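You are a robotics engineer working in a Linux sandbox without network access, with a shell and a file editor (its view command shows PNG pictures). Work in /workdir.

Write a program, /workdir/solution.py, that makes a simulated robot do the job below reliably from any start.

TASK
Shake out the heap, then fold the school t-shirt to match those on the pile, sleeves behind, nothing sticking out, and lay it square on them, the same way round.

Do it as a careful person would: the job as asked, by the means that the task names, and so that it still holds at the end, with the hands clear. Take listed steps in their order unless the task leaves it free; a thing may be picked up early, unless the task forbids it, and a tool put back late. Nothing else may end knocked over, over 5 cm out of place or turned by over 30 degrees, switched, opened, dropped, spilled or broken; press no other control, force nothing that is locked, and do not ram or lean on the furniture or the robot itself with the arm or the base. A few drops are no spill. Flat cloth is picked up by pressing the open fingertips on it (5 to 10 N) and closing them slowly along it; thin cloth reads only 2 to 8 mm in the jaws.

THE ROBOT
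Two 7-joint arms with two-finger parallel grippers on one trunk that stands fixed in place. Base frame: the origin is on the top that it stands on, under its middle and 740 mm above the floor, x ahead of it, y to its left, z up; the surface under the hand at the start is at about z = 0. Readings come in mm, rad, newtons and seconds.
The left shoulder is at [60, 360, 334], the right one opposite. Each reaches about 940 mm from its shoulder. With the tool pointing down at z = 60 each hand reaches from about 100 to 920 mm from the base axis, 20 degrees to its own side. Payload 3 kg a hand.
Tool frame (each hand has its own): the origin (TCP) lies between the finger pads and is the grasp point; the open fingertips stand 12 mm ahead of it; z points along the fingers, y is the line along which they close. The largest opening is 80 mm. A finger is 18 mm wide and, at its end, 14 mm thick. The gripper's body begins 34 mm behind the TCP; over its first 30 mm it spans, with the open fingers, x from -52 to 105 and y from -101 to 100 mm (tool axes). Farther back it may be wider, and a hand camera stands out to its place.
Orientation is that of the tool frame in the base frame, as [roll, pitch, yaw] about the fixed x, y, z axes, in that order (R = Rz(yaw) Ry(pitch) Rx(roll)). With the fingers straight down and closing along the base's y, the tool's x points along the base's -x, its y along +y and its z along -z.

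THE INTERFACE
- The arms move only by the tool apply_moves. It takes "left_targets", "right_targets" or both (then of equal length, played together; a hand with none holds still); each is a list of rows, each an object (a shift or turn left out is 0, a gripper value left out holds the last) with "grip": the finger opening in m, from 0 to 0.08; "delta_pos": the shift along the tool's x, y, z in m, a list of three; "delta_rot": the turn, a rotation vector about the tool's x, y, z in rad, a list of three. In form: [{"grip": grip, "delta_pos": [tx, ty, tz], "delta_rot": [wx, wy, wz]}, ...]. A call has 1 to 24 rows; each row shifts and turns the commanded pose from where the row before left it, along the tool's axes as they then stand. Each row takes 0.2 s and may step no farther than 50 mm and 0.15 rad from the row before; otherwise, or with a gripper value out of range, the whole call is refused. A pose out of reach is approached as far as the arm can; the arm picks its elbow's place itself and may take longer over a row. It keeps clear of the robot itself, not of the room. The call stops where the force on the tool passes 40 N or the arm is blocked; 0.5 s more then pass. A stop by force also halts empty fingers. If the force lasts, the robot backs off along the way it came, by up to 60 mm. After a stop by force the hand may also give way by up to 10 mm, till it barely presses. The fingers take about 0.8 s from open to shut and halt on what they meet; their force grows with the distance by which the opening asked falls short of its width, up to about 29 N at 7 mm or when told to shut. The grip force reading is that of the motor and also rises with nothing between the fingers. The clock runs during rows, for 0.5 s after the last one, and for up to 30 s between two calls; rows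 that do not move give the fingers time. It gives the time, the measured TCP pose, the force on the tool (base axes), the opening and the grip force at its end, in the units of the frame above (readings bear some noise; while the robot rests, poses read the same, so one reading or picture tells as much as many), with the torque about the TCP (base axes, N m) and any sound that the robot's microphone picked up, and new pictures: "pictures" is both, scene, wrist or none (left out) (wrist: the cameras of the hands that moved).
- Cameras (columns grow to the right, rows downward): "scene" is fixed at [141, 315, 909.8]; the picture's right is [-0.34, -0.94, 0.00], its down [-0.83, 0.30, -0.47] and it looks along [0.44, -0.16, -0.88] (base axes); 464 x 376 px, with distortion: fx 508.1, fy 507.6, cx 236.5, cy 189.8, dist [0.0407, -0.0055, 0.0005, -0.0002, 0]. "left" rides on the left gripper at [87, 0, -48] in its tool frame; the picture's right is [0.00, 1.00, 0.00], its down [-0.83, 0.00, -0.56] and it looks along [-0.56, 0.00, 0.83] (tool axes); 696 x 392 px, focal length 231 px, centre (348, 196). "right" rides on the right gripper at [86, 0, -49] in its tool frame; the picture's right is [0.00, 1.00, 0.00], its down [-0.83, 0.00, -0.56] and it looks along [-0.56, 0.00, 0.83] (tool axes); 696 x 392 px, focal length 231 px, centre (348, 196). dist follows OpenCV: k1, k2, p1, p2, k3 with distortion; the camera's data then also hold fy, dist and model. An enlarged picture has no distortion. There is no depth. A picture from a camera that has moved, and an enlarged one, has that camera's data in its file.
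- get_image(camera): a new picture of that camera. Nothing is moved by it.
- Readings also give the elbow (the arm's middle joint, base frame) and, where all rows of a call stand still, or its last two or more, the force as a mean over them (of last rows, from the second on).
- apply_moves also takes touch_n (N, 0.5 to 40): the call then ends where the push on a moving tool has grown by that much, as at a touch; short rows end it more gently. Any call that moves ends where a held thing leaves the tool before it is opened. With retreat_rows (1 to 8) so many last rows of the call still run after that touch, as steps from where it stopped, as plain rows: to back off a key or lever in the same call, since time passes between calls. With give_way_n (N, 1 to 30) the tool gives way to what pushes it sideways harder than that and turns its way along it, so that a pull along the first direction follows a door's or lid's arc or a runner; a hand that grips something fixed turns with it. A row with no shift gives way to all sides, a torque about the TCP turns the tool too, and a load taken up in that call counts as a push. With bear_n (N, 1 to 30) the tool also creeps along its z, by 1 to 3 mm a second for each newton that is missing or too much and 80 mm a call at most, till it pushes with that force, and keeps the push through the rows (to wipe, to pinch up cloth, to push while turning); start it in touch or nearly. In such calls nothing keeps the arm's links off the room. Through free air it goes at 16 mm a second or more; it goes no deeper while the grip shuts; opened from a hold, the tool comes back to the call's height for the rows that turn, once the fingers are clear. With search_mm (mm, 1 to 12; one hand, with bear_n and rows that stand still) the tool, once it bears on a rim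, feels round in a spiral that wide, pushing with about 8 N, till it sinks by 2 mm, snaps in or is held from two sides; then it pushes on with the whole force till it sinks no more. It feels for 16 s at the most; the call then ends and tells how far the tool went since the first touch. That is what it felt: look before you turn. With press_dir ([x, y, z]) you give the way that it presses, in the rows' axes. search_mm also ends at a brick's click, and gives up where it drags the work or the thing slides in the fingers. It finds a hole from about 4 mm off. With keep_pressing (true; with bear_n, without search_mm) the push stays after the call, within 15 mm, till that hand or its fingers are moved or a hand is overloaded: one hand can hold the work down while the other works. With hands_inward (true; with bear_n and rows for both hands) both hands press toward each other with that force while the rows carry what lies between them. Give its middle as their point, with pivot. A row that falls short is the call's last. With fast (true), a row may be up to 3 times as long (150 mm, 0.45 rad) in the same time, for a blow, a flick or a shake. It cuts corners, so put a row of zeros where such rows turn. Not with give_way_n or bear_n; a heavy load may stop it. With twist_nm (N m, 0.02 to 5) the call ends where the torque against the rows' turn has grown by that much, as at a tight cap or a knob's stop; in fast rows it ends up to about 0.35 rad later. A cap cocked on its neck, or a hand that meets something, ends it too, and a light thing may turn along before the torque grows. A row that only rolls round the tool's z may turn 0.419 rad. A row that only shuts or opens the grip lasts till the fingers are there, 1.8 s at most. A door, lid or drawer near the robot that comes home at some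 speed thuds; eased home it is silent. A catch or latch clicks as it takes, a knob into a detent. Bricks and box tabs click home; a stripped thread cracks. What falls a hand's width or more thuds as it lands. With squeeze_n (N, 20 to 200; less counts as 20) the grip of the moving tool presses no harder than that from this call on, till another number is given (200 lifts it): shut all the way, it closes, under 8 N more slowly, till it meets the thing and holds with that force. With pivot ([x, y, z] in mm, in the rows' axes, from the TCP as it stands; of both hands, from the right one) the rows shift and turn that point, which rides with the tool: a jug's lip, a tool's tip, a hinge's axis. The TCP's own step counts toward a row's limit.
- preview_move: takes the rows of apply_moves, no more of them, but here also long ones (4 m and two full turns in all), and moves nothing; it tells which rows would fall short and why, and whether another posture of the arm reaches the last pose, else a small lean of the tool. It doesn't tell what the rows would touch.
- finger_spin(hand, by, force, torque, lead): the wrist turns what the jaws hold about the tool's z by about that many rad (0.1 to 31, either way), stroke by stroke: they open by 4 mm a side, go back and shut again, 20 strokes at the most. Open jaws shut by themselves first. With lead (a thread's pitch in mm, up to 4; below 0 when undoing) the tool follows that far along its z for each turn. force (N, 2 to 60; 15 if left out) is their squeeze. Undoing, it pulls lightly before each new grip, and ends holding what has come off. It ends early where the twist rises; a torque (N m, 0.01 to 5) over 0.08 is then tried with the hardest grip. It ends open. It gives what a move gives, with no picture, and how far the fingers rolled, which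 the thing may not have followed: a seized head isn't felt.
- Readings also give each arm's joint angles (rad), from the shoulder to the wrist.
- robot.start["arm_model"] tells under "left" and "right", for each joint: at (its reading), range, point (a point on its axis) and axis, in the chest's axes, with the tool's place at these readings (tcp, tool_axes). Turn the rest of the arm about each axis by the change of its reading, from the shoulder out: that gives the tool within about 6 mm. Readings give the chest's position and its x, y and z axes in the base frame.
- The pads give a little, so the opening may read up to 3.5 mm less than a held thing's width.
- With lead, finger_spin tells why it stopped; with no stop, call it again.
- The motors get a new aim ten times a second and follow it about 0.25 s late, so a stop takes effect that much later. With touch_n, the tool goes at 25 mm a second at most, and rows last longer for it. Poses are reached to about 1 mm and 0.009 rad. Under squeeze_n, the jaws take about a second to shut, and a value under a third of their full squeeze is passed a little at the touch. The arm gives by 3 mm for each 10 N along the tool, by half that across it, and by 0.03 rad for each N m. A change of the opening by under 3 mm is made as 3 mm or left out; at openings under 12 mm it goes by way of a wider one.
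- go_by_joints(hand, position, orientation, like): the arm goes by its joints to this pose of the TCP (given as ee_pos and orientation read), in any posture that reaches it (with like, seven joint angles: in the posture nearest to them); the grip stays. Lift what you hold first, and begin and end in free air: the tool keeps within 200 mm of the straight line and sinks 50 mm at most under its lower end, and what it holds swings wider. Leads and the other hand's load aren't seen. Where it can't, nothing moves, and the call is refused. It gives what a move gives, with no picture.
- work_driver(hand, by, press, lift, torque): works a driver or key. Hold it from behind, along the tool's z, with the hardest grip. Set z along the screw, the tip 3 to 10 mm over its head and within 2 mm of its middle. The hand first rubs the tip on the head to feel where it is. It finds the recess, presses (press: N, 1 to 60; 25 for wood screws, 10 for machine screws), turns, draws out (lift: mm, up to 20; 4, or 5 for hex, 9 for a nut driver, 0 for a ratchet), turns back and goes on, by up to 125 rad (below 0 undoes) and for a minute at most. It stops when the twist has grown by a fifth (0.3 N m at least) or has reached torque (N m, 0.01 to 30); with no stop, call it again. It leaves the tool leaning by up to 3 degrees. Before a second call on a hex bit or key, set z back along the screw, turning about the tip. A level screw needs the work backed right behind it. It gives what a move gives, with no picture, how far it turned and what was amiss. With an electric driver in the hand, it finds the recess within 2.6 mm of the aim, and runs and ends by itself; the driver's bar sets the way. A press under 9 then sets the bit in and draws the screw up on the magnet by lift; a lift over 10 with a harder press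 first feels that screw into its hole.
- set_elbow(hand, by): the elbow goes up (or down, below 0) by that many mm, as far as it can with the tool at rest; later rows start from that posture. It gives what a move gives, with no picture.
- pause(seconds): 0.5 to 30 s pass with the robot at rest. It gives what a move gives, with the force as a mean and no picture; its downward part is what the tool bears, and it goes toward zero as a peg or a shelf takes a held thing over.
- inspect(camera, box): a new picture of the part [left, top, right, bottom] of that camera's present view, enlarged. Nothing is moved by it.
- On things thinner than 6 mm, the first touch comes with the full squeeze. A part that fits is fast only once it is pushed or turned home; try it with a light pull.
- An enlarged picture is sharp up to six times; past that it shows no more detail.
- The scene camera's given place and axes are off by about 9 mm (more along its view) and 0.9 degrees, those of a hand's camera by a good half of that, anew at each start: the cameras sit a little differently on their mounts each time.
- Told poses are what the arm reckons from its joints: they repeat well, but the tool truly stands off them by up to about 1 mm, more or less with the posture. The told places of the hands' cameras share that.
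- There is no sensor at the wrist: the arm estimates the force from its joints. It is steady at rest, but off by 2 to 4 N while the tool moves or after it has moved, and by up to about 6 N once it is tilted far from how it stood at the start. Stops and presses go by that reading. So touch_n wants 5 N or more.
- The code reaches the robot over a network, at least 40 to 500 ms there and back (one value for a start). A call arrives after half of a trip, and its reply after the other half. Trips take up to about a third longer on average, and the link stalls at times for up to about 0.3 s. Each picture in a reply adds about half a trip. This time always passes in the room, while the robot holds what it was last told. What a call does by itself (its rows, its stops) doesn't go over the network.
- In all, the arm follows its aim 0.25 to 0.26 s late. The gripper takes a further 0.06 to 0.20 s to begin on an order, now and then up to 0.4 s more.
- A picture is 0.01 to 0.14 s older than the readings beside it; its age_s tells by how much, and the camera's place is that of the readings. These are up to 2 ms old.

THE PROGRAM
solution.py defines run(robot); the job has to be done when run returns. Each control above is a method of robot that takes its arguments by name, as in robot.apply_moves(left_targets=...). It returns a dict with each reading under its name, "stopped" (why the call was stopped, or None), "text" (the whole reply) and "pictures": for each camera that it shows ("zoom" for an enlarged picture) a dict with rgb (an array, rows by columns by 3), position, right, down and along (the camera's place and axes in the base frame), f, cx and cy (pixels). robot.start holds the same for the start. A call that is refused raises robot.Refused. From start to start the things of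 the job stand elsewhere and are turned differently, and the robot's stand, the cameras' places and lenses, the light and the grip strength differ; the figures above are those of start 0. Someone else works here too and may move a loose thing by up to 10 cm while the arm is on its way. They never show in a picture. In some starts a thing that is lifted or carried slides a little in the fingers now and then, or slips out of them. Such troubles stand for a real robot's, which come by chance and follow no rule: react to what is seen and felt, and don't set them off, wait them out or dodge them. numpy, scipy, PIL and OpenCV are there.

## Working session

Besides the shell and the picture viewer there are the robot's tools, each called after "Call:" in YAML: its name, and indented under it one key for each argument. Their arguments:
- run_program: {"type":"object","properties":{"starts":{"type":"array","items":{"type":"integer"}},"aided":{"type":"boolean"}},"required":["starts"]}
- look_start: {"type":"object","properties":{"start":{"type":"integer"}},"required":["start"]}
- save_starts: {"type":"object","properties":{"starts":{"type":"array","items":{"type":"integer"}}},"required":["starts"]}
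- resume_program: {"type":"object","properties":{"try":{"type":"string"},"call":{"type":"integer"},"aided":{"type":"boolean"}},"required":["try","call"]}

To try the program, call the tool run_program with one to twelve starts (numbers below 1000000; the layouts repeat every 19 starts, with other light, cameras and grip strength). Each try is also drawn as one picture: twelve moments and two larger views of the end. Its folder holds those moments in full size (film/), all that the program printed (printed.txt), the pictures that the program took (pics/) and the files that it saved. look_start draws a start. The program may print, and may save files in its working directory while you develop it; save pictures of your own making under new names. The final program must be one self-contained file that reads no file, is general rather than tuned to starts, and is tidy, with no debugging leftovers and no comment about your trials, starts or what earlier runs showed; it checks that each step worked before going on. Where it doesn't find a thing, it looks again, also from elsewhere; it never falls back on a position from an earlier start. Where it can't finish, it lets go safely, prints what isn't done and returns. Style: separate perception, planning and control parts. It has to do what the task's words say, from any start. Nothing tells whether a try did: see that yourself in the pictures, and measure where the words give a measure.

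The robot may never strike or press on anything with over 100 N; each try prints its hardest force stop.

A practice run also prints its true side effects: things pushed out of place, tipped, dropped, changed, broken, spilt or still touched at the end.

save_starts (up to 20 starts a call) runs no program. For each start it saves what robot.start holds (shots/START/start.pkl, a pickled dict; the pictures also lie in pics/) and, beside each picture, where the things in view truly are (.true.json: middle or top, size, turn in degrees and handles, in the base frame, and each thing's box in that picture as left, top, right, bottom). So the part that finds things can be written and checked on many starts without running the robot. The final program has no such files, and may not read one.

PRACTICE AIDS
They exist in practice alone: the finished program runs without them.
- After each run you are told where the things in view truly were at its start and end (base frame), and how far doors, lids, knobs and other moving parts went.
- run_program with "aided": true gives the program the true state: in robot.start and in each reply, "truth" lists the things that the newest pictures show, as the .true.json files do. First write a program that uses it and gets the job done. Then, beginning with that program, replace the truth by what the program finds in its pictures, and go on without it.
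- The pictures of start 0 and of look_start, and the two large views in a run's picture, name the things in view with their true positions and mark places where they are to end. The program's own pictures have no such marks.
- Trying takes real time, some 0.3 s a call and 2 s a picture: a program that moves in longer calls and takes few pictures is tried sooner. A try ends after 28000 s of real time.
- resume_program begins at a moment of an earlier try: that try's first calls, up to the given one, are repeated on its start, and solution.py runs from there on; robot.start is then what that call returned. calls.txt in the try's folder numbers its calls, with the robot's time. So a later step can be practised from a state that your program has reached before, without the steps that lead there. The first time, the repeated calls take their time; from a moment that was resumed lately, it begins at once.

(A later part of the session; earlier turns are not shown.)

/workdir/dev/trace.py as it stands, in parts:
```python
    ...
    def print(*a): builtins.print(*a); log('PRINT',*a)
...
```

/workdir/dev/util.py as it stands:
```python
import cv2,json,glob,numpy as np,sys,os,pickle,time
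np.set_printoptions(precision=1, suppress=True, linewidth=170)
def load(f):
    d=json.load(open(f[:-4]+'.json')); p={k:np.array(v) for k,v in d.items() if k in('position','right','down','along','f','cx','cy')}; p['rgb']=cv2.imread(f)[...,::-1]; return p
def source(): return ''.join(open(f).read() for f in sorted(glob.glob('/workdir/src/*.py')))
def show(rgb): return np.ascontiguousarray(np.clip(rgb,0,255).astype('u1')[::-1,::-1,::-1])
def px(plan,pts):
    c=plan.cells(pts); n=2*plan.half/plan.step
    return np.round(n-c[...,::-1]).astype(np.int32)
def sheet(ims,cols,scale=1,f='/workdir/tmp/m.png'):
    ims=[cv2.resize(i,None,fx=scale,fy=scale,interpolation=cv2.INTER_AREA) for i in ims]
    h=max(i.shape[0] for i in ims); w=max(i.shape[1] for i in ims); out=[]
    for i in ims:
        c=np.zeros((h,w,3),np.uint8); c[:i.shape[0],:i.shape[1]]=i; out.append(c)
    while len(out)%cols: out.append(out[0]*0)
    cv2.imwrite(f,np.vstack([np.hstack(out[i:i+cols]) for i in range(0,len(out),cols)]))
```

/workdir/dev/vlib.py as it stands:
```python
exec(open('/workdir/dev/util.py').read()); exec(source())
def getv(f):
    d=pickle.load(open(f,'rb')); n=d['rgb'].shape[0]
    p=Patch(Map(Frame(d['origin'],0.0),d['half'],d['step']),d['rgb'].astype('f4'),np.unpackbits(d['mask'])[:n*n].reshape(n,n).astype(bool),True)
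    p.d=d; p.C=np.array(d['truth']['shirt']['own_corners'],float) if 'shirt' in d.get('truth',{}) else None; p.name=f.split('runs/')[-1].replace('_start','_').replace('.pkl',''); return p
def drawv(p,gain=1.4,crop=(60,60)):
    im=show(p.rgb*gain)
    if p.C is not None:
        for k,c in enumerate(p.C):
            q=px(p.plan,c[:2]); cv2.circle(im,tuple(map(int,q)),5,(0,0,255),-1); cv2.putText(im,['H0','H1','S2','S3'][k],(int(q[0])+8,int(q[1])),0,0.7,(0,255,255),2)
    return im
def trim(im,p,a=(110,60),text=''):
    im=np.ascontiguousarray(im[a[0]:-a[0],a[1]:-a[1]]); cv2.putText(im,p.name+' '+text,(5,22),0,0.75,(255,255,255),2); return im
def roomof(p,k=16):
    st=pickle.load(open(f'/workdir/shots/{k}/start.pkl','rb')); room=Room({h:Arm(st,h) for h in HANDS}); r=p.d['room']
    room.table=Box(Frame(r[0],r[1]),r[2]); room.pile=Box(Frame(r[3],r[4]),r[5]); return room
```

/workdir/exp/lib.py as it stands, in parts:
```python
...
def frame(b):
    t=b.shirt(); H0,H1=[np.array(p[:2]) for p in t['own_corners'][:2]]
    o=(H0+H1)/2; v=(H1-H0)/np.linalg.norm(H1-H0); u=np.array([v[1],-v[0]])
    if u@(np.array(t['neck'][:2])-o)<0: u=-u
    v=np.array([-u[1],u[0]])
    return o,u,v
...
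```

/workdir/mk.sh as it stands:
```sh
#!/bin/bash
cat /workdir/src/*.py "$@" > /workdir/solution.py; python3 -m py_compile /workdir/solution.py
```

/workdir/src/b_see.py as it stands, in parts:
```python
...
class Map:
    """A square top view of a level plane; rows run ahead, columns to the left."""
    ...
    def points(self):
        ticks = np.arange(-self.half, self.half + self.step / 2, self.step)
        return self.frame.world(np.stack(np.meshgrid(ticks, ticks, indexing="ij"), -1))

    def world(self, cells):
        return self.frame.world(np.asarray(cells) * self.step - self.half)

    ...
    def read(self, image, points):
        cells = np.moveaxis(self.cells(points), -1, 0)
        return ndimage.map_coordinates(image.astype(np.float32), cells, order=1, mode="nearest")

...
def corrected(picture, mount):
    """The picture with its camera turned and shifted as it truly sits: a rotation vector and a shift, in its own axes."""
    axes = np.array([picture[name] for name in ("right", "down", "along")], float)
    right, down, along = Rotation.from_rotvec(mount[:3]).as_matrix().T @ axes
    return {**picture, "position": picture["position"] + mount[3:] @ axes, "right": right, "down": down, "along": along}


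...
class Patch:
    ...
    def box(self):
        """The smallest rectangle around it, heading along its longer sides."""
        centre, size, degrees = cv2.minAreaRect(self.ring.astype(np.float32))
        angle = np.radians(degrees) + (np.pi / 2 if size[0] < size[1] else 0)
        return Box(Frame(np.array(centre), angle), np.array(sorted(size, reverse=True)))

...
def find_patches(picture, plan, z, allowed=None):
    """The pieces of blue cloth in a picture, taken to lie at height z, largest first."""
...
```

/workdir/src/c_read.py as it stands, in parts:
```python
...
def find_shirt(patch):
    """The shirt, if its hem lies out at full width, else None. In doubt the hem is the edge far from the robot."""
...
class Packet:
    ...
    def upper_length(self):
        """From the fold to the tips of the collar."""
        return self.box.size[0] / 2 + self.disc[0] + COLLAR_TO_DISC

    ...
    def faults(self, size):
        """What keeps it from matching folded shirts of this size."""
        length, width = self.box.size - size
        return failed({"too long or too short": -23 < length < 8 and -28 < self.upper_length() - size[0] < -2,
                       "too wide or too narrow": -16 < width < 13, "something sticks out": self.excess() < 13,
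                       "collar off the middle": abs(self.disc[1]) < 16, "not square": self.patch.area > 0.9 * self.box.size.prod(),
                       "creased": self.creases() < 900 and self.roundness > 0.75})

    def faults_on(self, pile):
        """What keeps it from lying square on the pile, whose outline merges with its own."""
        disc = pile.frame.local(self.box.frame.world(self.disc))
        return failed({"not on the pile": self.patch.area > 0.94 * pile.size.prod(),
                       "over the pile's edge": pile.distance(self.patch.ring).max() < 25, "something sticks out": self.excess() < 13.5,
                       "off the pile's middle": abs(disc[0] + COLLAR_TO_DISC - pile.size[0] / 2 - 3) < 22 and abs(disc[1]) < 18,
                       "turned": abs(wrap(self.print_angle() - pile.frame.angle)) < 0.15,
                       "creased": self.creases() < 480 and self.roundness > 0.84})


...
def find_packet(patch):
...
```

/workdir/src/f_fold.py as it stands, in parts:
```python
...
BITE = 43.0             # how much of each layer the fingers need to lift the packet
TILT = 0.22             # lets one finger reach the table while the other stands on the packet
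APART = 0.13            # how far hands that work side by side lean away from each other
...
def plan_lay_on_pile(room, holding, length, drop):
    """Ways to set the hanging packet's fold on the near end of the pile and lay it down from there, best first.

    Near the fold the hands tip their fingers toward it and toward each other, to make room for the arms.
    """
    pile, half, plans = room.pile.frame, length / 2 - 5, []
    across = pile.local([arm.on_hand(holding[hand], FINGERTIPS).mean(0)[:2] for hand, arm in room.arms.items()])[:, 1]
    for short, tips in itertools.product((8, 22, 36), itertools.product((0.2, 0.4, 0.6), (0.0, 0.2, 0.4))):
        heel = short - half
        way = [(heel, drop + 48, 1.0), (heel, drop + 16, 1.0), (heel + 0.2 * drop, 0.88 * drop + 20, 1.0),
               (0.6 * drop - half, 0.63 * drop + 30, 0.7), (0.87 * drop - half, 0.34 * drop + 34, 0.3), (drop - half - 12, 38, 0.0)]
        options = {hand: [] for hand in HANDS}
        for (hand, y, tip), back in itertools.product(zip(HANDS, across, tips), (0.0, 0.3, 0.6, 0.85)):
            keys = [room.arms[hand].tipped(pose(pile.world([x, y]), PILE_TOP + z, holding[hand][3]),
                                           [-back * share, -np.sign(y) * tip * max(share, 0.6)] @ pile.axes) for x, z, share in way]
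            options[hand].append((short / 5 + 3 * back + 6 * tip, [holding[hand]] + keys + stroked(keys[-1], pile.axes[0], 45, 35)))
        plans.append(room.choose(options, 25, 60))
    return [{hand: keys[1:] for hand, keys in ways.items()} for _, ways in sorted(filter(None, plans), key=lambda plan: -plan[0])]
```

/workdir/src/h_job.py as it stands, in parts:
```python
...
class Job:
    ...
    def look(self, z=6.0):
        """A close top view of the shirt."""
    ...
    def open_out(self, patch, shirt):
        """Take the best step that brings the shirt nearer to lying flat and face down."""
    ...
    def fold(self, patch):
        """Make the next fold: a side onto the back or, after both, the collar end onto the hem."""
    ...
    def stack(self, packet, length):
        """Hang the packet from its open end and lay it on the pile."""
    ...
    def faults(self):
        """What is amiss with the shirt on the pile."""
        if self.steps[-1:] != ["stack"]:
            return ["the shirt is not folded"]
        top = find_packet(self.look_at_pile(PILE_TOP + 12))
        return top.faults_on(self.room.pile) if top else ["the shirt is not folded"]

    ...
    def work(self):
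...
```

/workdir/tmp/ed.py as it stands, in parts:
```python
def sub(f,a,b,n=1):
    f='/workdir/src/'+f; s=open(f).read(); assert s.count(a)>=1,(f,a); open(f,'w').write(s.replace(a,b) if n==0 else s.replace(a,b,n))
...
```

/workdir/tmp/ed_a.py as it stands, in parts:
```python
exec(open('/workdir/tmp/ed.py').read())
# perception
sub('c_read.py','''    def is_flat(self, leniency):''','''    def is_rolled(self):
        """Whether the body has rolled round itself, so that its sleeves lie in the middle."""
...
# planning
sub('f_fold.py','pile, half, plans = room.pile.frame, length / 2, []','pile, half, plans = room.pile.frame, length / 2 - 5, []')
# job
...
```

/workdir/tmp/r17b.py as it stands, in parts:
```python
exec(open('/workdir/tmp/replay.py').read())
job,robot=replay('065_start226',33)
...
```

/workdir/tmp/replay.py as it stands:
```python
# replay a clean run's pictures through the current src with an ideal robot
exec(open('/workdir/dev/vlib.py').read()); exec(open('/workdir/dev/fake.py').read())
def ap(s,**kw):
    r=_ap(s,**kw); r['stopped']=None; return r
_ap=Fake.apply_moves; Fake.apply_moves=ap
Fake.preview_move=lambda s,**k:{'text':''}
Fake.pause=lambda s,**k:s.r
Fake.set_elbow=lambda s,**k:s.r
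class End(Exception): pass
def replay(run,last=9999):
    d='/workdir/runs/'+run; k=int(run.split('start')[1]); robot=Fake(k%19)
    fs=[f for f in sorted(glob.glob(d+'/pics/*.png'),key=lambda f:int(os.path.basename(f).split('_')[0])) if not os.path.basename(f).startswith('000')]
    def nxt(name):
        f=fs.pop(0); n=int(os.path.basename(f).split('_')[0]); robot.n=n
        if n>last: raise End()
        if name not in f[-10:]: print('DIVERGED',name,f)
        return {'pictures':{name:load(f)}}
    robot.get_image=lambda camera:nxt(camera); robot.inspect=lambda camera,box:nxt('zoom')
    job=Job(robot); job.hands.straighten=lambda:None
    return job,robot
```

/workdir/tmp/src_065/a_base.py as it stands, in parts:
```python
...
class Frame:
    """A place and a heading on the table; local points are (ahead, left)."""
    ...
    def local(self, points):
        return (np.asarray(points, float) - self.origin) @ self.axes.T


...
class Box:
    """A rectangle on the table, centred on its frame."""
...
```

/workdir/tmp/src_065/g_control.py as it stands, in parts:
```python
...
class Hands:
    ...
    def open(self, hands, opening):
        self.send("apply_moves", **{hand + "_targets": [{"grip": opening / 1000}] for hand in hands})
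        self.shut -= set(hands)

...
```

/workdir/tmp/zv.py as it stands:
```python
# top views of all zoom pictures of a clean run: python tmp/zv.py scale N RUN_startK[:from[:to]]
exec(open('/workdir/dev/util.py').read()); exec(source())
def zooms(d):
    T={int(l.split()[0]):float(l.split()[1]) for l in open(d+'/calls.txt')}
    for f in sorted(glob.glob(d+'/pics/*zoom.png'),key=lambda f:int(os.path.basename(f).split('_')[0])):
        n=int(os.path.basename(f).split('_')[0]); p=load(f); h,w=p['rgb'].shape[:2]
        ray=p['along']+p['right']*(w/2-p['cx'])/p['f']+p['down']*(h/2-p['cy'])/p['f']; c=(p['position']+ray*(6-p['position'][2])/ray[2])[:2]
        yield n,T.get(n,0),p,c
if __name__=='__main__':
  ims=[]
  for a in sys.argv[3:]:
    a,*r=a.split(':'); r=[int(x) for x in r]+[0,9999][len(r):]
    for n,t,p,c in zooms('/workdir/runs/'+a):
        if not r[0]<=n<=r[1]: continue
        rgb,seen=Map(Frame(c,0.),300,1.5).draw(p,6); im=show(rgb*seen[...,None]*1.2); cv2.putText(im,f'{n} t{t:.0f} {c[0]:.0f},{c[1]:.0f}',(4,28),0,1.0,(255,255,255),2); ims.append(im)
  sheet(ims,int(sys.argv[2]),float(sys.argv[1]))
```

```bash
cd /workdir; cat tmp/fin.py; cat > tmp/len.py <<'E'
exec(open('/workdir/dev/vlib.py').read())
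rows=[]
for D in sorted(glob.glob('/workdir/runs/06[234]_*')):
    last=None
    for f in sorted(glob.glob(D+'/v*.pkl')):
        d=pickle.load(open(f,'rb'))
        if d['kind']=='look' and d['steps'][-1:]==['fold']: last=f
        if d['steps'][-1:]!=['stack'] or d['kind']!='look_at_pile': continue
        p=getv(f); q=find_packet(p); t=find_packet(getv(last))
        if not q or not t: continue
        pile=Box(Frame(d['room'][3],d['room'][4]),d['room'][5]); disc=pile.frame.local(q.box.frame.world(q.disc))
        tp=d['truth']['folded school t-shirt top'] if 'folded school t-shirt top' in d['truth'] else [v for k,v in d['truth'].items() if k.endswith('top')][0]
        sh=d['truth']['shirt']; F=Frame(np.array(tp['centre'][:2]),pile.frame.angle)
        C=F.local(np.array(sh['own_corners'])[:,:2]); K=F.local(np.array(sh['corners'])[:,:2]); N=F.local(sh['neck'][:2])
        print(p.name,f"table L{t.box.size[0]:.0f} up{t.upper_length():.0f} | collar {disc[0]+116:.0f} y{disc[1]:.0f} fold(est) {disc[0]+116-t.upper_length():.0f} | hem {C[0,0]:.0f} {C[1,0]:.0f} neck {N[0]:.0f},{N[1]:.0f} K x {K[:,0].min():.0f}..{K[:,0].max():.0f} y {K[:,1].min():.0f}..{K[:,1].max():.0f} c {F.local(sh['centre'][:2]).round()}", t.faults(pile.size+10), q.faults_on(pile))
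print(sh)
E
python tmp/len.py
```

```text
# final pile views of clean runs, in the pile's frame, with the pile's outline and 25 mm around it
exec(open('/workdir/tmp/zv.py').read().split("if __name__")[0])
ims=[]
for d in sorted(glob.glob('/workdir/runs/'+sys.argv[2]+'_*')):
    if 'Done:' not in open(d+'/printed.txt').read(): continue
    Z=list(zooms(d)); (_,_,a,ca),(_,_,b,cb)=Z[-2:]
    pk=lambda p,c,z: find_packet(min(find_patches(p,Map(Frame(c,0.),300),z),key=lambda q:norm(q.centre-c)))
    pile=pk(a,ca,45).box; top=pk(b,cb,62); plan=Map(pile.frame,150,.8); rgb,_=plan.draw(b,62); im=show(rgb*200/np.median(top.patch.rgb[...,2][top.patch.mask]))
    for g,col in ((5,(0,200,0)),(30,(0,0,255))): cv2.polylines(im,[px(plan,pile.grown(g).corners())],True,col,1)
    disc=pile.frame.local(top.box.frame.world(top.disc))
    print(d[-3:],'size',top.box.size,'over %.0f exc %.0f crease %.0f turn %.2f'%(pile.distance(top.patch.ring).max(),top.excess(),top.creases(),wrap(top.print_angle()-pile.frame.angle)),'disc',disc)
    cv2.putText(im,d[-3:],(4,24),0,0.9,(0,0,0),2); ims.append(im)
sheet(ims,5,float(sys.argv[1]))
062_138/v09 table L218 up220 | collar 115 y-3 fold(est) -104 | hem 87 59 neck 96,-14 K x -109..96 y -101..95 c [-9. -2.] [] []
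062_139/v12 table L222 up221 | collar 102 y9 fold(est) -120 | hem 59 43 neck 78,-7 K x -125..77 y -103..106 c [-24.   0.] ['too long or too short'] []
062_140/v09 table L220 up216 | collar 106 y-5 fold(est) -111 | hem 83 57 neck 88,-5 K x -118..86 y -91..99 c [-17.  -4.] [] []
062_141/v11 table L217 up215 | collar 102 y18 fold(est) -113 | hem 75 54 neck 72,25 K x -118..86 y -96..100 c [-21.  10.] [] []
062_142/v11 table L221 up218 | collar 105 y-2 fold(est) -113 | hem 71 56 neck 97,-8 K x -120..88 y -87..99 c [-16.  -1.] [] []
062_143/v11 table L211 up204 | collar 96 y-9 fold(est) -108 | hem 83 93 neck 87,-12 K x -120..94 y -96..101 c [-20.  -0.] [] []
062_145/v08 table L229 up227 | collar 110 y-12 fold(est) -117 | hem 60 53 neck 81,-13 K x -120..95 y -106..99 c [-23.  -5.] ['too long or too short'] ['creased']
062_146/v09 table L211 up212 | collar 105 y-4 fold(est) -106 | hem 87 55 neck 95,1 K x -106..93 y -93..97 c [-10.  -4.] [] []
062_147/v09 table L204 up200 | collar 101 y-4 fold(est) -100 | hem 97 67 neck 97,-6 K x -107..83 y -92..93 c [-13.   3.] [] ['creased']
062_149/v11 table L218 up214 | collar 103 y5 fold(est) -111 | hem 75 74 neck 90,11 K x -113..92 y -94..102 c [-15.   3.] [] []
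062_150/v14 table L227 up226 | collar 126 y-4 fold(est) -100 | hem 82 57 neck 79,0 K x -111..108 y -97..99 c [-6. -1.] ['too long or too short'] []
063_151/v20 table L222 up221 | collar 120 y-9 fold(est) -100 | hem 71 63 neck 95,-14 K x -112..110 y -102..78 c [-10. -12.] [] ['creased']
063_152/v09 table L209 up207 | collar 99 y10 fold(est) -108 | hem 89 61 neck 85,12 K x -116..86 y -94..106 c [-15.   4.] [] []
063_152/v25 table L213 up205 | collar 95 y3 fold(est) -110 | hem 87 80 neck 91,2 K x -117..85 y -98..95 c [-20.  -3.] [] []
063_154/v12 table L226 up226 | collar 119 y-12 fold(est) -107 | hem 68 53 neck 87,-11 K x -111..92 y -89..83 c [-11.  -4.] ['too long or too short'] []
063_155/v09 table L212 up207 | collar 97 y-13 fold(est) -110 | hem 77 62 neck 89,-17 K x -116..81 y -98..95 c [-22.  -2.] [] []
063_156/v09 table L204 up199 | collar 98 y-3 fold(est) -101 | hem 98 73 neck 95,6 K x -105..86 y -89..99 c [-12.  -0.] [] []
063_156/v19 table L218 up216 | collar 117 y-9 fold(est) -99 | hem 79 63 neck 95,0 K x -96..102 y -84..86 c [-1. -2.] [] []
063_157/v23 table L216 up212 | collar 99 y-4 fold(est) -113 | hem 87 83 neck 89,1 K x -109..88 y -92..90 c [-14.  -3.] [] []
063_158/v21 table L218 up209 | collar 102 y-15 fold(est) -107 | hem 76 54 neck 103,-13 K x -113..96 y -107..87 c [-14.  -6.] [] ['creased']
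063_160/v21 table L212 up210 | collar 103 y-12 fold(est) -107 | hem 80 69 neck 91,-9 K x -112..85 y -99..97 c [-14.   0.] [] []
063_162/v19 table L201 up210 | collar 114 y-7 fold(est) -96 | hem 95 61 neck 101,-20 K x -111..99 y -83..101 c [-11.   2.] [] ['creased']
063_162/v28 table L207 up205 | collar 108 y-7 fold(est) -97 | hem 89 68 neck 90,-17 K x -116..89 y -87..101 c [-13.   7.] [] []
063_164/v09 table L214 up205 | collar 98 y-6 fold(est) -107 | hem 91 55 neck 95,-10 K x -122..76 y -87..102 c [-19.   2.] [] []
064_173/v09 table L208 up207 | collar 97 y2 fold(est) -110 | hem 92 67 neck 89,2 K x -112..84 y -94..102 c [-14.   5.] [] []
064_174/v14 table L208 up203 | collar 113 y-13 fold(est) -91 | hem 42 72 neck 96,-21 K x -106..94 y -102..86 c [-9. -7.] [] []
064_176/v12 table L208 up207 | collar 106 y-1 fold(est) -101 | hem 106 79 neck 95,4 K x -108..105 y -94..99 c [-5.  4.] [] []
064_177/v09 table L212 up212 | collar 100 y-8 fold(est) -112 | hem 86 65 neck 87,-13 K x -119..89 y -101..97 c [-15.   0.] [] []
064_178/v09 table L219 up207 | collar 90 y-4 fold(est) -117 | hem 94 71 neck 95,-6 K x -116..82 y -84..100 c [-18.  -1.] ['creased'] []
064_180/v11 table L225 up219 | collar 103 y1 fold(est) -116 | hem 68 43 neck 71,15 K x -115..73 y -89..94 c [-19.   3.] [] []
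064_181/v12 table L218 up221 | collar 126 y-13 fold(est) -94 | hem 68 68 neck 86,-27 K x -105..101 y -91..95 c [-7.  1.] [] ['creased']
064_184/v11 table L214 up203 | collar 95 y-31 fold(est) -108 | hem 83 84 neck 87,-23 K x -111..104 y -97..92 c [-14.  -3.] ['collar off the middle'] ["off the pile's middle", 'creased']
064_192/v12 table L224 up216 | collar 133 y-7 fold(est) -84 | hem 75 71 neck 119,-9 K x -105..119 y -100..101 c [1. 0.] [] ["off the pile's middle"]
{'name': 'blue school t-shirt', 'centre': [317.0, -311.0, 62.0], 'corners': [[399.0, -433.0, 53.0], [451.0, -256.0, 58.0], [246.0, -191.0, 70.0], [195.0, -370.0, 74.0]], 'top_z': 86.0, 'own_corners': [[399.0, -284.0, 61.0], [380.0, -351.0, 65.0], [300.0, -384.0, 64.0], [336.0, -218.0, 71.0]], 'lies_open': 0.3, 'neck': [430.0, -346.0, 44.0]}
```

```bash
cd /workdir; cat > tmp/big.py <<'E'
exec(open('/workdir/dev/vlib.py').read())
ims=[]
for a in sys.argv[1:]:
    r,v=a.split('/'); r=r.replace('_','_start'); p=getv(f'/workdir/runs/{r}/{v}.pkl'); d=p.d
    pile=Box(Frame(d['room'][3],d['room'][4]),d['room'][5]); plan=Map(pile.frame,150,.66)
    rgb=np.stack([p.plan.read(p.rgb[...,k],plan.points()) for k in range(3)],-1); im=show(rgb*215/np.median(p.rgb[...,2][p.mask]))
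    sh=d['truth']['shirt']
    for c in sh['own_corners']+[sh['neck']]: cv2.circle(im,tuple(map(int,px(plan,c[:2]))),4,(0,0,255),-1)
    for c in sh['corners']: cv2.circle(im,tuple(map(int,px(plan,c[:2]))),4,(0,255,0),-1)
    cv2.putText(im,f"{a} top{sh['top_z']:.0f} nz{sh['neck'][2]:.0f}",(4,24),0,0.8,(0,0,0),2); ims.append(im)
sheet(ims,4,1.0)
E
python tmp/big.py 062_139/v12 062_141/v11 064_180/v11 062_145/v08 062_150/v14 063_154/v12 064_173/v09 064_177/v09
```

```text
(no output)
```

View /workdir/tmp/m.png

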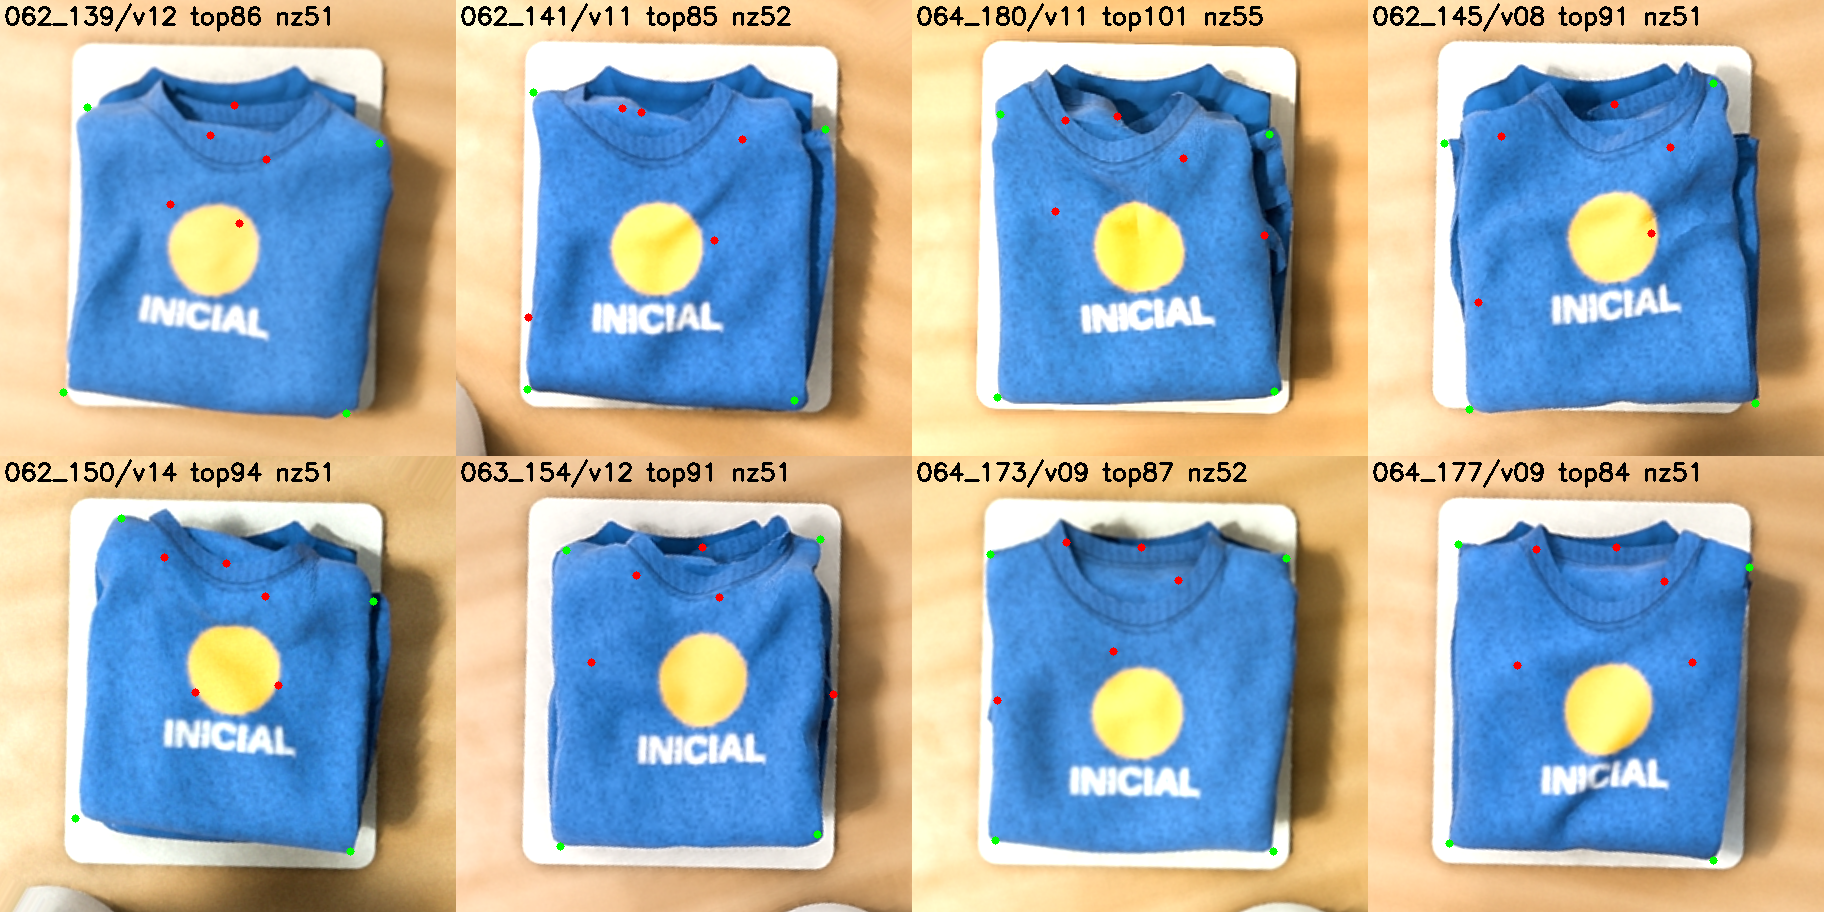

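```bash
cd /workdir; for r in 062_start139 062_start141 064_start180 062_start150 064_start173 064_start177; do echo == $r; grep -B3 -A6 HANGING runs/$r/log.txt | cut -c1-210 | grep -v preview | grep -E "HANGING|^#"; grep -E "plan_lift|ONPILE" runs/$r/log.txt | tail -2| cut -c1-250; done; sed -n 20,110p src/d_arm.py
```

```text
== 062_start139
#144 pause ['seconds'] t=369/1197 
   HANGING H0[-95  18 237] H1[-101  -26  244] S2[-100   -2  193] S3[-109   42  212] N[-86   2 226] C[-114    8  178] top 261.0
#148 apply  t=374/1232 l:[ 350 -313   89] F[ 1 -5  0] w8.4 q r:[ 388 -477   89] F[-1  2 -1] w6.4 q 
#150 apply  t=380/1268 l:[ 350 -312   88] F[-1 -3  0] w42.4 q r:[ 389 -478   89] F[ 0 -1 -2] w42.4 q 
#151 apply  t=382/1278 l:[ 395 -302  213] F[ 0 -1 -1] w42.4 q r:[ 432 -466  213] F[-1 -1 -2] w42.4 q 
#152 apply  t=389/1282 l:[427 557 397] F[0 0 0] w80.0 q r:[ 397 -410  416] F[ 2 -3  0] w80.0 q 
#153 apply  t=390/1284 l:[354 604 419] F[ 2  0 -1] w80.0 q r:[ 392 -403  440] F[ 3 -2 -2] w80.0 q 
   plan_lift 0.0s (51, {'left': array([503.6, 111.4,  23. ,   4.8,   0.1,  -0.2]), 'right': array([514.4, -41.8,  23. ,   1.6,   0.1,   0.2])}, np.float64(140.99159299767598))
   ONPILE H0[61 12 57] H1[ 45 -26  71] S2[ 3 -8 55] S3[16 38 59] N[81 -4 51] C[-21   3  64] top 86.0
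== 062_start141
#135 pause ['seconds'] t=349/1190 
   HANGING H0[-93  48 251] H1[-97 -43 256] S2[-115  -15  191] S3[-126  105  144] N[-91  29 241] C[-118   15  186] top 275.0
#139 apply  t=354/1224 l:[ 301 -406   88] F[ 1 -1  2] w9.9 q r:[ 371 -546   88] F[1 2 0] w5.9 q 
#141 apply  t=355/1237 l:[ 301 -406   87] F[1 0 0] w41.8 q r:[ 371 -546   88] F[1 1 0] w41.8 q 
#142 apply  t=358/1245 l:[ 345 -384  213] F[ 0 -1 -1] w41.8 q r:[ 411 -526  213] F[0 0 0] w41.8 q 
#143 apply  t=364/1251 l:[488 506 383] F[ 2 -1  1] w79.8 q r:[ 354 -513  396] F[ 0  1 -1] w79.8 q 
#144 apply  t=366/1252 l:[346 604 423] F[ 0 -2  1] w79.8 q r:[ 340 -509  441] F[ 1  0 -1] w79.8 q 
   plan_lift 0.0s (48, {'left': array([459. ,  51.3,  23. ,   4.7,   0.1,  -0.2]), 'right': array([ 455.2, -100. ,   23. ,    1.5,    0.1,    0.2])}, np.float64(156.45500904831547))
   ONPILE H0[79 41 65] H1[ 58 -39  69] S2[ -8 -20  64] S3[-59 102  56] N[76 28 52] C[-17  13  64] top 85.0
== 064_start180
#135 apply  t=331/861 l:[ 232 -278  250] F[-1 -2 -2] w7.3 q r:[ 229 -441  250] F[ 2  2 -1] w6.2 q 
#136 pause ['seconds'] t=333/873 
   HANGING H0[-102   57  253] H1[-106  -32  243] S2[-117  -72  196] S3[-105   54  205] N[-90  14 248] C[-122    3  187] top 277.0
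#139 apply  t=336/897 l:[ 363 -283   88] F[-1 -1  0] w7.3 q r:[ 360 -445   87] F[1 2 2] w5.9 q 
#140 apply  t=342/923 l:[ 364 -282   88] F[-1  1  1] w30.2 q r:[ 360 -444   86] F[ 1 -1  2] w30.0 q 
#141 apply  t=344/932 l:[ 409 -284  197] F[-1  1  0] w30.2 q r:[ 406 -445  198] F[2 0 1] w30.0 q 
#142 apply  t=350/937 l:[388 581 406] F[-2  0  1] w79.9 q r:[ 377 -370  427] F[ 2 -1  2] w79.9 q 
#143 apply  t=351/937 l:[352 605 418] F[-1  0 -1] w79.9 q r:[ 375 -366  440] F[1 0 2] w79.9 q 
   plan_lift 0.0s (53, {'left': array([498.4,  96.5,  23. ,   4.7,   0.1,  -0.2]), 'right': array([497.7, -53.2,  23. ,   1.6,   0.1,   0.2])}, np.float64(151.8781277344761))
   ONPILE H0[71 49 60] H1[ 46 -29  69] S2[ -5 -82  61] S3[10 56 59] N[73 15 55] C[-17   2  66] top 101.0
== 062_start150
#174 pause ['seconds'] t=417/1348 
   HANGING H0[-84  53 256] H1[-84 -21 244] S2[-111  -28  193] S3[-94  29 182] N[-70   9 224] C[-104    3  188] top 267.0
#178 apply  t=422/1380 l:[ 293 -450   88] F[2 0 3] w8.7 q r:[ 275 -602   88] F[ 4 -1 -1] w8.4 q 
#180 apply  t=427/1405 l:[ 293 -451   87] F[1 0 3] w29.6 q r:[ 275 -602   88] F[ 3 -2 -1] w30.4 q 
#181 apply  t=430/1412 l:[ 339 -458  200] F[1 0 1] w29.6 q r:[ 319 -608  198] F[ 2 -2  0] w30.4 q 
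#182 apply  t=435/1415 l:[629 289 399] F[2 0 1] w79.4 q r:[ 308 -573  411] F[ 1 -3  0] w79.4 q 
#183 apply  t=438/1417 l:[348 605 419] F[ 1  0 -1] w79.4 q r:[ 297 -550  440] F[ 0 -2  0] w79.4 q 
   plan_lift 0.0s (53, {'left': array([445. ,  71.3,  23. ,   4.8,   0.1,  -0.2]), 'right': array([451.2, -77.9,  23. ,   1.6,   0.1,   0.2])}, np.float64(145.01375641792933))
   ONPILE H0[83 42 62] H1[ 58 -25  69] S2[ -1 -34  65] S3[-6 21 55] N[79  1 51] C[-5  0 65] top 94.0
== 064_start173
#107 apply  t=269/709 l:[ 242 -202  254] F[-1 -4  0] w7.9 q r:[ 212 -368  254] F[ 0  6 -3] w6.9 q 
#108 pause ['seconds'] t=271/719 
   HANGING H0[-79  65 264] H1[-95 -24 252] S2[-92  17 203] S3[-102   89  176] N[-82   1 264] C[-104    0  179] top 289.0
#111 apply  t=275/744 l:[ 372 -234   89] F[-3 -2  2] w7.9 q r:[ 334 -396   87] F[2 4 0] w6.6 q 
#112 apply  t=276/752 l:[ 373 -234   88] F[-1 -1  2] w29.7 q r:[ 334 -396   87] F[ 1  1 -1] w29.7 q 
#113 apply  t=278/773 l:[ 415 -245  198] F[0 0 0] w29.7 q r:[ 377 -406  198] F[-1 -1 -2] w29.7 q 
#114 apply  t=283/777 l:[383 585 405] F[ 0 -1  1] w79.9 q r:[ 356 -304  428] F[ 1  2 -2] w79.9 q 
#115 apply  t=284/778 l:[352 607 416] F[ 0 -2  1] w79.9 q r:[ 355 -299  440] F[ 0  1 -2] w79.9 q 
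   plan_lift 0.0s (54, {'left': array([462.8, 133.9,  23. ,   4.7,   0.1,  -0.2]), 'right': array([467.3, -21.4,  23. ,   1.6,   0.1,   0.2])}, np.float64(155.27321411228772))
   ONPILE H0[93 48 62] H1[ 68 -25  64] S2[21 17 55] S3[-11  94  61] N[90 -1 52] C[-13   2  62] top 87.0
== 064_start177
#112 apply  t=260/614 l:[ 244 -336  254] F[ 0 -6  0] w7.8 q[ 0.3  0.8  1.1  1.7 -0.1  0.7 -0.3] r:[ 274 -498  253] F[-1  5 -1] w8.5 q 
#113 pause ['seconds'] t=262/624 
   HANGING H0[-72  51 248] H1[-99 -52 257] S2[-106  -59  206] S3[-107   53  209] N[-74 -11 260] C[-112    2  186] top 281.0
#116 apply  t=265/649 l:[ 367 -309   89] F[ 0 -4  2] w7.8 q r:[ 406 -468   88] F[ 0  5 -1] w8.5 q 
#117 apply  t=272/716 l:[ 366 -310   88] F[2 2 0] w29.6 q r:[ 406 -468   89] F[1 0 0] w30.3 q 
#118 apply  t=274/727 l:[ 413 -297  198] F[-1  1  0] w29.6 q r:[ 450 -456  198] F[1 0 0] w30.3 q 
#119 apply  t=280/731 l:[420 559 396] F[1 0 2] w79.9 q r:[ 397 -406  414] F[-1 -1  0] w79.9 q 
#120 apply  t=281/732 l:[347 604 420] F[1 1 2] w79.9 q r:[ 390 -401  439] F[-2 -1  0] w79.9 q 
   plan_lift 0.0s (50, {'left': array([506.3, 114.7,  23. ,   4.8,   0.1,  -0.2]), 'right': array([516.8, -32.6,  23. ,   1.6,   0.1,   0.2])}, np.float64(155.3706363866158))
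   ONPILE H0[89 39 56] H1[ 67 -45  65] S2[ 14 -64  64] S3[12 52 59] N[ 90 -13  51] C[-13   0  64] top 84.0
                        + [[105, 25, -34], [105, -25, -34], [-52, 0, -34]], float)
FINGERTIPS = np.array([[x, y, TIP] for x in (-9, 9) for y in (-33, 33)])
BOARD_RIM = 28.0    # the board under the pile shows by this much


def pose(point, z, yaw, lean=0.0):
    return np.array([point[0], point[1], z, yaw, lean, 0.0], float)


def shifted(key, shift=(0.0, 0.0), up=0.0, turn=0.0):
    return key + np.r_[shift, up, turn, 0, 0]


def at_height(key, z):
    return shifted(key, up=z - key[2])


def fill_in(keys, parts=3):
    """A list of poses with more poses between its neighbours."""
    keys = np.asarray(keys)
    steps = np.arange(parts)[:, None] / parts
    between = keys[..., :-1, None, :] * (1 - steps) + keys[..., 1:, None, :] * steps
    return np.concatenate([between.reshape(*keys.shape[:-2], -1, 6), keys[..., -1:, :]], -2)


class Arm:
    """An arm held in the upright plane through its tool point."""

    def __init__(self, start, hand):
        model = start["arm_model"][hand]
        axes, chest = np.array(start["chest axes"]), np.array(start["chest position"])
        point, axis = np.array(model["point"]) @ axes + chest, np.array(model["axis"]) @ axes
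        upper, fore = point[3] - point[1], point[4] - point[3]
        to_tool = np.array(model["tcp"]) @ axes + chest - point[4]
        self.shoulder = point[0]
        self.upper, self.fore = norm(upper), norm(fore)
        self.cranks = np.arccos([abs(upper @ axis[2]) / self.upper, abs(fore @ axis[4]) / self.fore])
        self.length = abs(to_tool @ axis[6])
        self.offset = np.sqrt(to_tool @ to_tool - self.length ** 2)
        self.sense = np.sign(axis[0, 2])
        self.low, self.high = np.array(model["range"]).T

    def azimuth(self, points):
        return heading(np.asarray(points)[..., :2] - self.shoulder[:2])

    def radius(self, points):
        return norm(np.asarray(points)[..., :2] - self.shoulder[:2])

    def at(self, azimuth, radius, z, lean=0.0):
        return pose(self.shoulder[:2] + radius * unit(azimuth), z, azimuth, lean)

    def tipped(self, key, toward):
        """The pose with the fingers tipped toward a level vector, by its length in rad, about their tips."""
        ahead, left = Frame(np.zeros(2), self.azimuth(key)).local(toward)
        return key + np.r_[-TIP * toward, 0, 0, -ahead, left]

    def wrist(self, poses, extra=0.0):
        """The wrist's azimuth, and how far it stands out from the shoulder and above it, with an extra lean."""
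        lean, sway = poses[..., 4] + extra, poses[..., 5]
        length = self.length * np.cos(sway)
        ahead, left = self.radius(poses) + length * np.sin(lean), -self.length * np.sin(sway)
        return (self.azimuth(poses) + np.arctan2(left, ahead), np.hypot(ahead, left) - self.offset * np.cos(lean),
                poses[..., 2] - self.shoulder[2] + length * np.cos(lean) + self.offset * np.sin(lean))

    def eased(self, poses):
        """The poses, leaned just as much more as the arm needs to reach them with ease."""
        poses = np.array(poses, float)
        extra = np.arange(70) // 2 * 0.03 * (-1) ** np.arange(70)
        _, out, up = self.wrist(poses[..., None, :], extra)
        span = np.hypot(out, up)
        easy = (span > np.interp(poses[..., 2:3], [25, 100], [216, 232])) & (span < 695) & (out > 150)
        poses[..., 4] += extra[easy.argmax(-1)]
        return poses

    def rotation(self, poses):
        azimuth, flat = self.azimuth(poses).reshape(-1, 1), poses.reshape(-1, 6)
        turns = Rotation.from_euler("ZYX", np.c_[azimuth, flat[:, 4:]]) * Rotation.from_euler("z", flat[:, 3:4] - azimuth)
        return (turns.as_matrix() * [-1, 1, -1]).reshape(*poses.shape[:-1], 3, 3)

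    def pose_of(self, position, rotation):
        azimuth = self.azimuth(position)
        upright = Rotation.from_euler("z", -azimuth) * Rotation.from_matrix(rotation * [-1, 1, -1])
        lean, sway, yaw = upright.as_euler("YXZ")
        return np.r_[position, wrap(azimuth + yaw), lean, sway]

    def joints(self, poses):
        azimuth, out, up = self.wrist(poses)
        span, a, b = np.hypot(out, up), self.upper, self.fore
        at_shoulder = np.arccos(np.clip((a * a + span ** 2 - b * b) / (2 * a * span), -1, 1))
        at_elbow = np.arccos(np.clip((a * a + b * b - span ** 2) / (2 * a * b), -1, 1))
        lift = np.arctan2(out, up) - at_shoulder - self.cranks[0]
```

```bash
cd /workdir; cat > tmp/bias2.py <<'E'
exec(open('/workdir/dev/vlib.py').read())
import re
rows=[]
for D in sorted(glob.glob('/workdir/runs/06[1234]_*')):
    sides=[]; 
    L=open(D+'/log.txt').read().split('\n')
    seq=[]
    for i,l in enumerate(L):
        if l.startswith('LOOK'):
            if "after ['fold']" not in l and 'look(' in l: seq=[]
            last=None
        m=re.match(r'\s+LINE (-?1) ([\d.]+)',l)
        if m: last=(int(m[1]),float(m[2]))
        if l.startswith('LOOK') is False and 'plan_side_fold' in l: pend=last
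        if l.startswith('LOOK') and "after ['fold']" in l and 'look(' in l:
            seq.append(pend)
        m=re.search(r'PACKET .*\] ([-\d.]+) \[\s*([\d.]+)\s+([\d.]+)\s*\] .* disc \[\s*([-\d.]+)\s+([-\d.]+)\s*\]',l)
        if m and len(seq)==3:
            rows.append((seq[0][0],float(m[5]),float(m[3]),seq[0][1],seq[1][1])); seq=[]
R=np.array(rows)
for s in (1,-1):
    r=R[R[:,0]==s]; print(s,len(r),'disc y',np.median(r[:,1]),r[:,1].mean().round(1),r[:,1].std().round(1),'width',r[:,2].mean().round(1),r[:,2].std().round(1),r[:,3:].mean(0)); print(r[:,1])
E
python tmp/bias2.py
```

```text
1 28 disc y -2.15 -2.0 8.3 width 187.6 7.3 [89.  89.5]
[  1.7   9.9  13.6  -2.8   1.7  -0.4  -4.9   6.5   5.5   0.5 -12.7 -16.2  -3.3  -7.2 -16.7   1.   -1.4  -8.6 -13.5  -9.   12.5  13.5  -8.6  -4.   -1.5  -4.4 -10.2   1.8]
-1 16 disc y -4.3 -4.5 6.8 width 193.3 9.0 [89.5 91.7]
[ -2.3   0.9  -6.3  -9.7  -3.    2.9 -10.5  -4.5  10.9  -2.5  -7.8  -5.8   1.1 -10.4 -21.   -4.1]
```

```bash
cd /workdir; cat > tmp/ed_b.py <<'E'
exec(open('/workdir/tmp/ed.py').read())
sub('f_fold.py','length / 2 - 5, []','length / 2 - SAG, []')
sub('f_fold.py','''TILT = 0.22 ''','''SAG = 9.0               # how far a packet slumps back toward its fold as it is laid down
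TILT = 0.22 ''')
sub('c_read.py','-28 < self.upper_length() - size[0] < -2','-28 < self.upper_length() - size[0] < -7')
sub('c_read.py','pile.size[0] / 2 - 3) < 22','pile.size[0] / 2 - 10) < 22')
E
python tmp/ed_b.py; ./mk.sh; cat > tmp/r215.py <<'E'
exec(open('/workdir/tmp/replay.py').read())
job,robot=replay('065_start215',30)
folding_places=lambda room,size: iter([Frame(np.array([589.5,0]),0.)])
try: job.work()
except End: pass
exec(open('/workdir/tmp/zv.py').read().split("if __name__")[0].split('exec(source())')[1])
Z={n:(corrected(p,job.hands.mounts['right']),c) for n,t,p,c in zooms('/workdir/runs/065_start215')}
def patch(n,z): p,c=Z[n]; return find_patches(p,Map(Frame(c,0.),380),z)[0]
old=job.hands.pinch
ims=[]
def pinch(a,**k):
    im=show(P.rgb*1.2)
    for h,keys in a.items(): cv2.line(im,tuple(map(int,px(P.plan,keys[1][:2]))),tuple(map(int,px(P.plan,keys[2][:2]))),(0,0,255),5)
    cv2.putText(im,f'{n} {job.steps[-1]}',(4,40),0,1.4,(255,255,255),3); ims.append(im); return old(a,**k)
job.hands.pinch=pinch
for n,steps in ((541,['shake','ends','hem']),(525,['shake','ends']),(607,['shake','ends']),(663,['shake']*4+['ends']),(736,['shake']*4),(777,['shake']*8+['ends']),(511,['shake','ends','sleeves','ends']),(851,['shake']*4)):
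    P=patch(n,6); job.steps=list(steps); job.trailed=P.centre; t=time.time(); job.open_out(P,find_shirt(P)); print(n,job.steps[-1],round(time.time()-t,1))
sheet(ims,4,0.55)
for n in (155,300): q=find_packet(patch(n,10)); print(q.roundness,q.faults(job.size))
E
python tmp/r215.py
```

```text
541 shake 0.4
525 shake 0.3
607 shake 0.4
663 shake 0.4
736 ends 0.2
777 shake 0.3
511 shake 0.4
851 ends 0.2
0.9507660876723109 ['too long or too short', 'something sticks out']
0.9127004600519983 ['creased']
```

View /workdir/tmp/m.png

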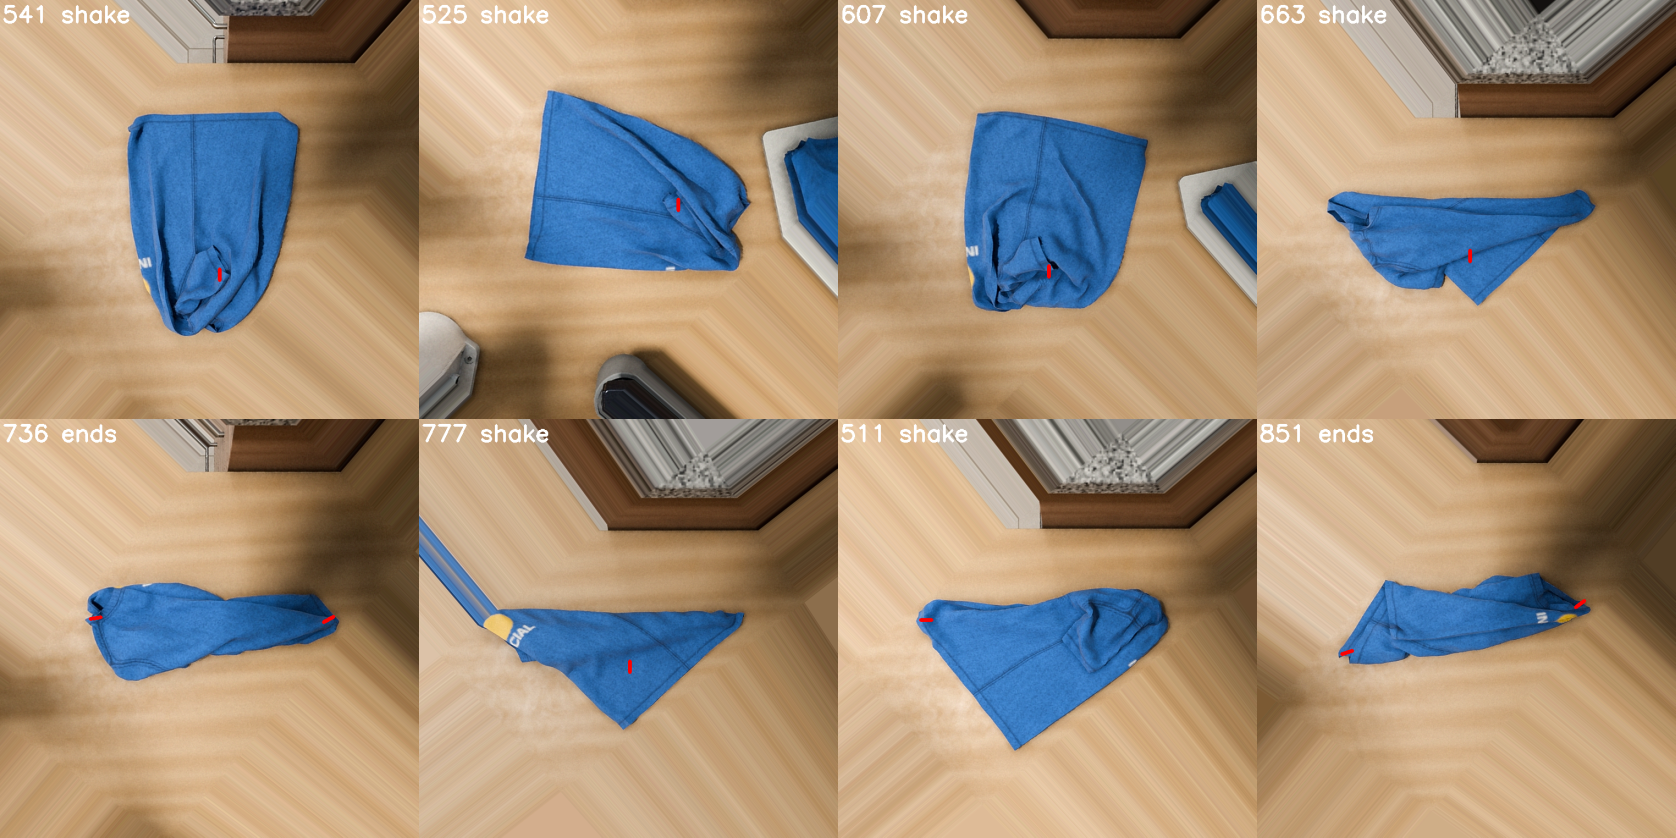

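```bash
cd /workdir; ./mk.sh; cp -r src tmp/src_067; cp solution.py tmp/solution_067.py
```

```text
(no output)
```

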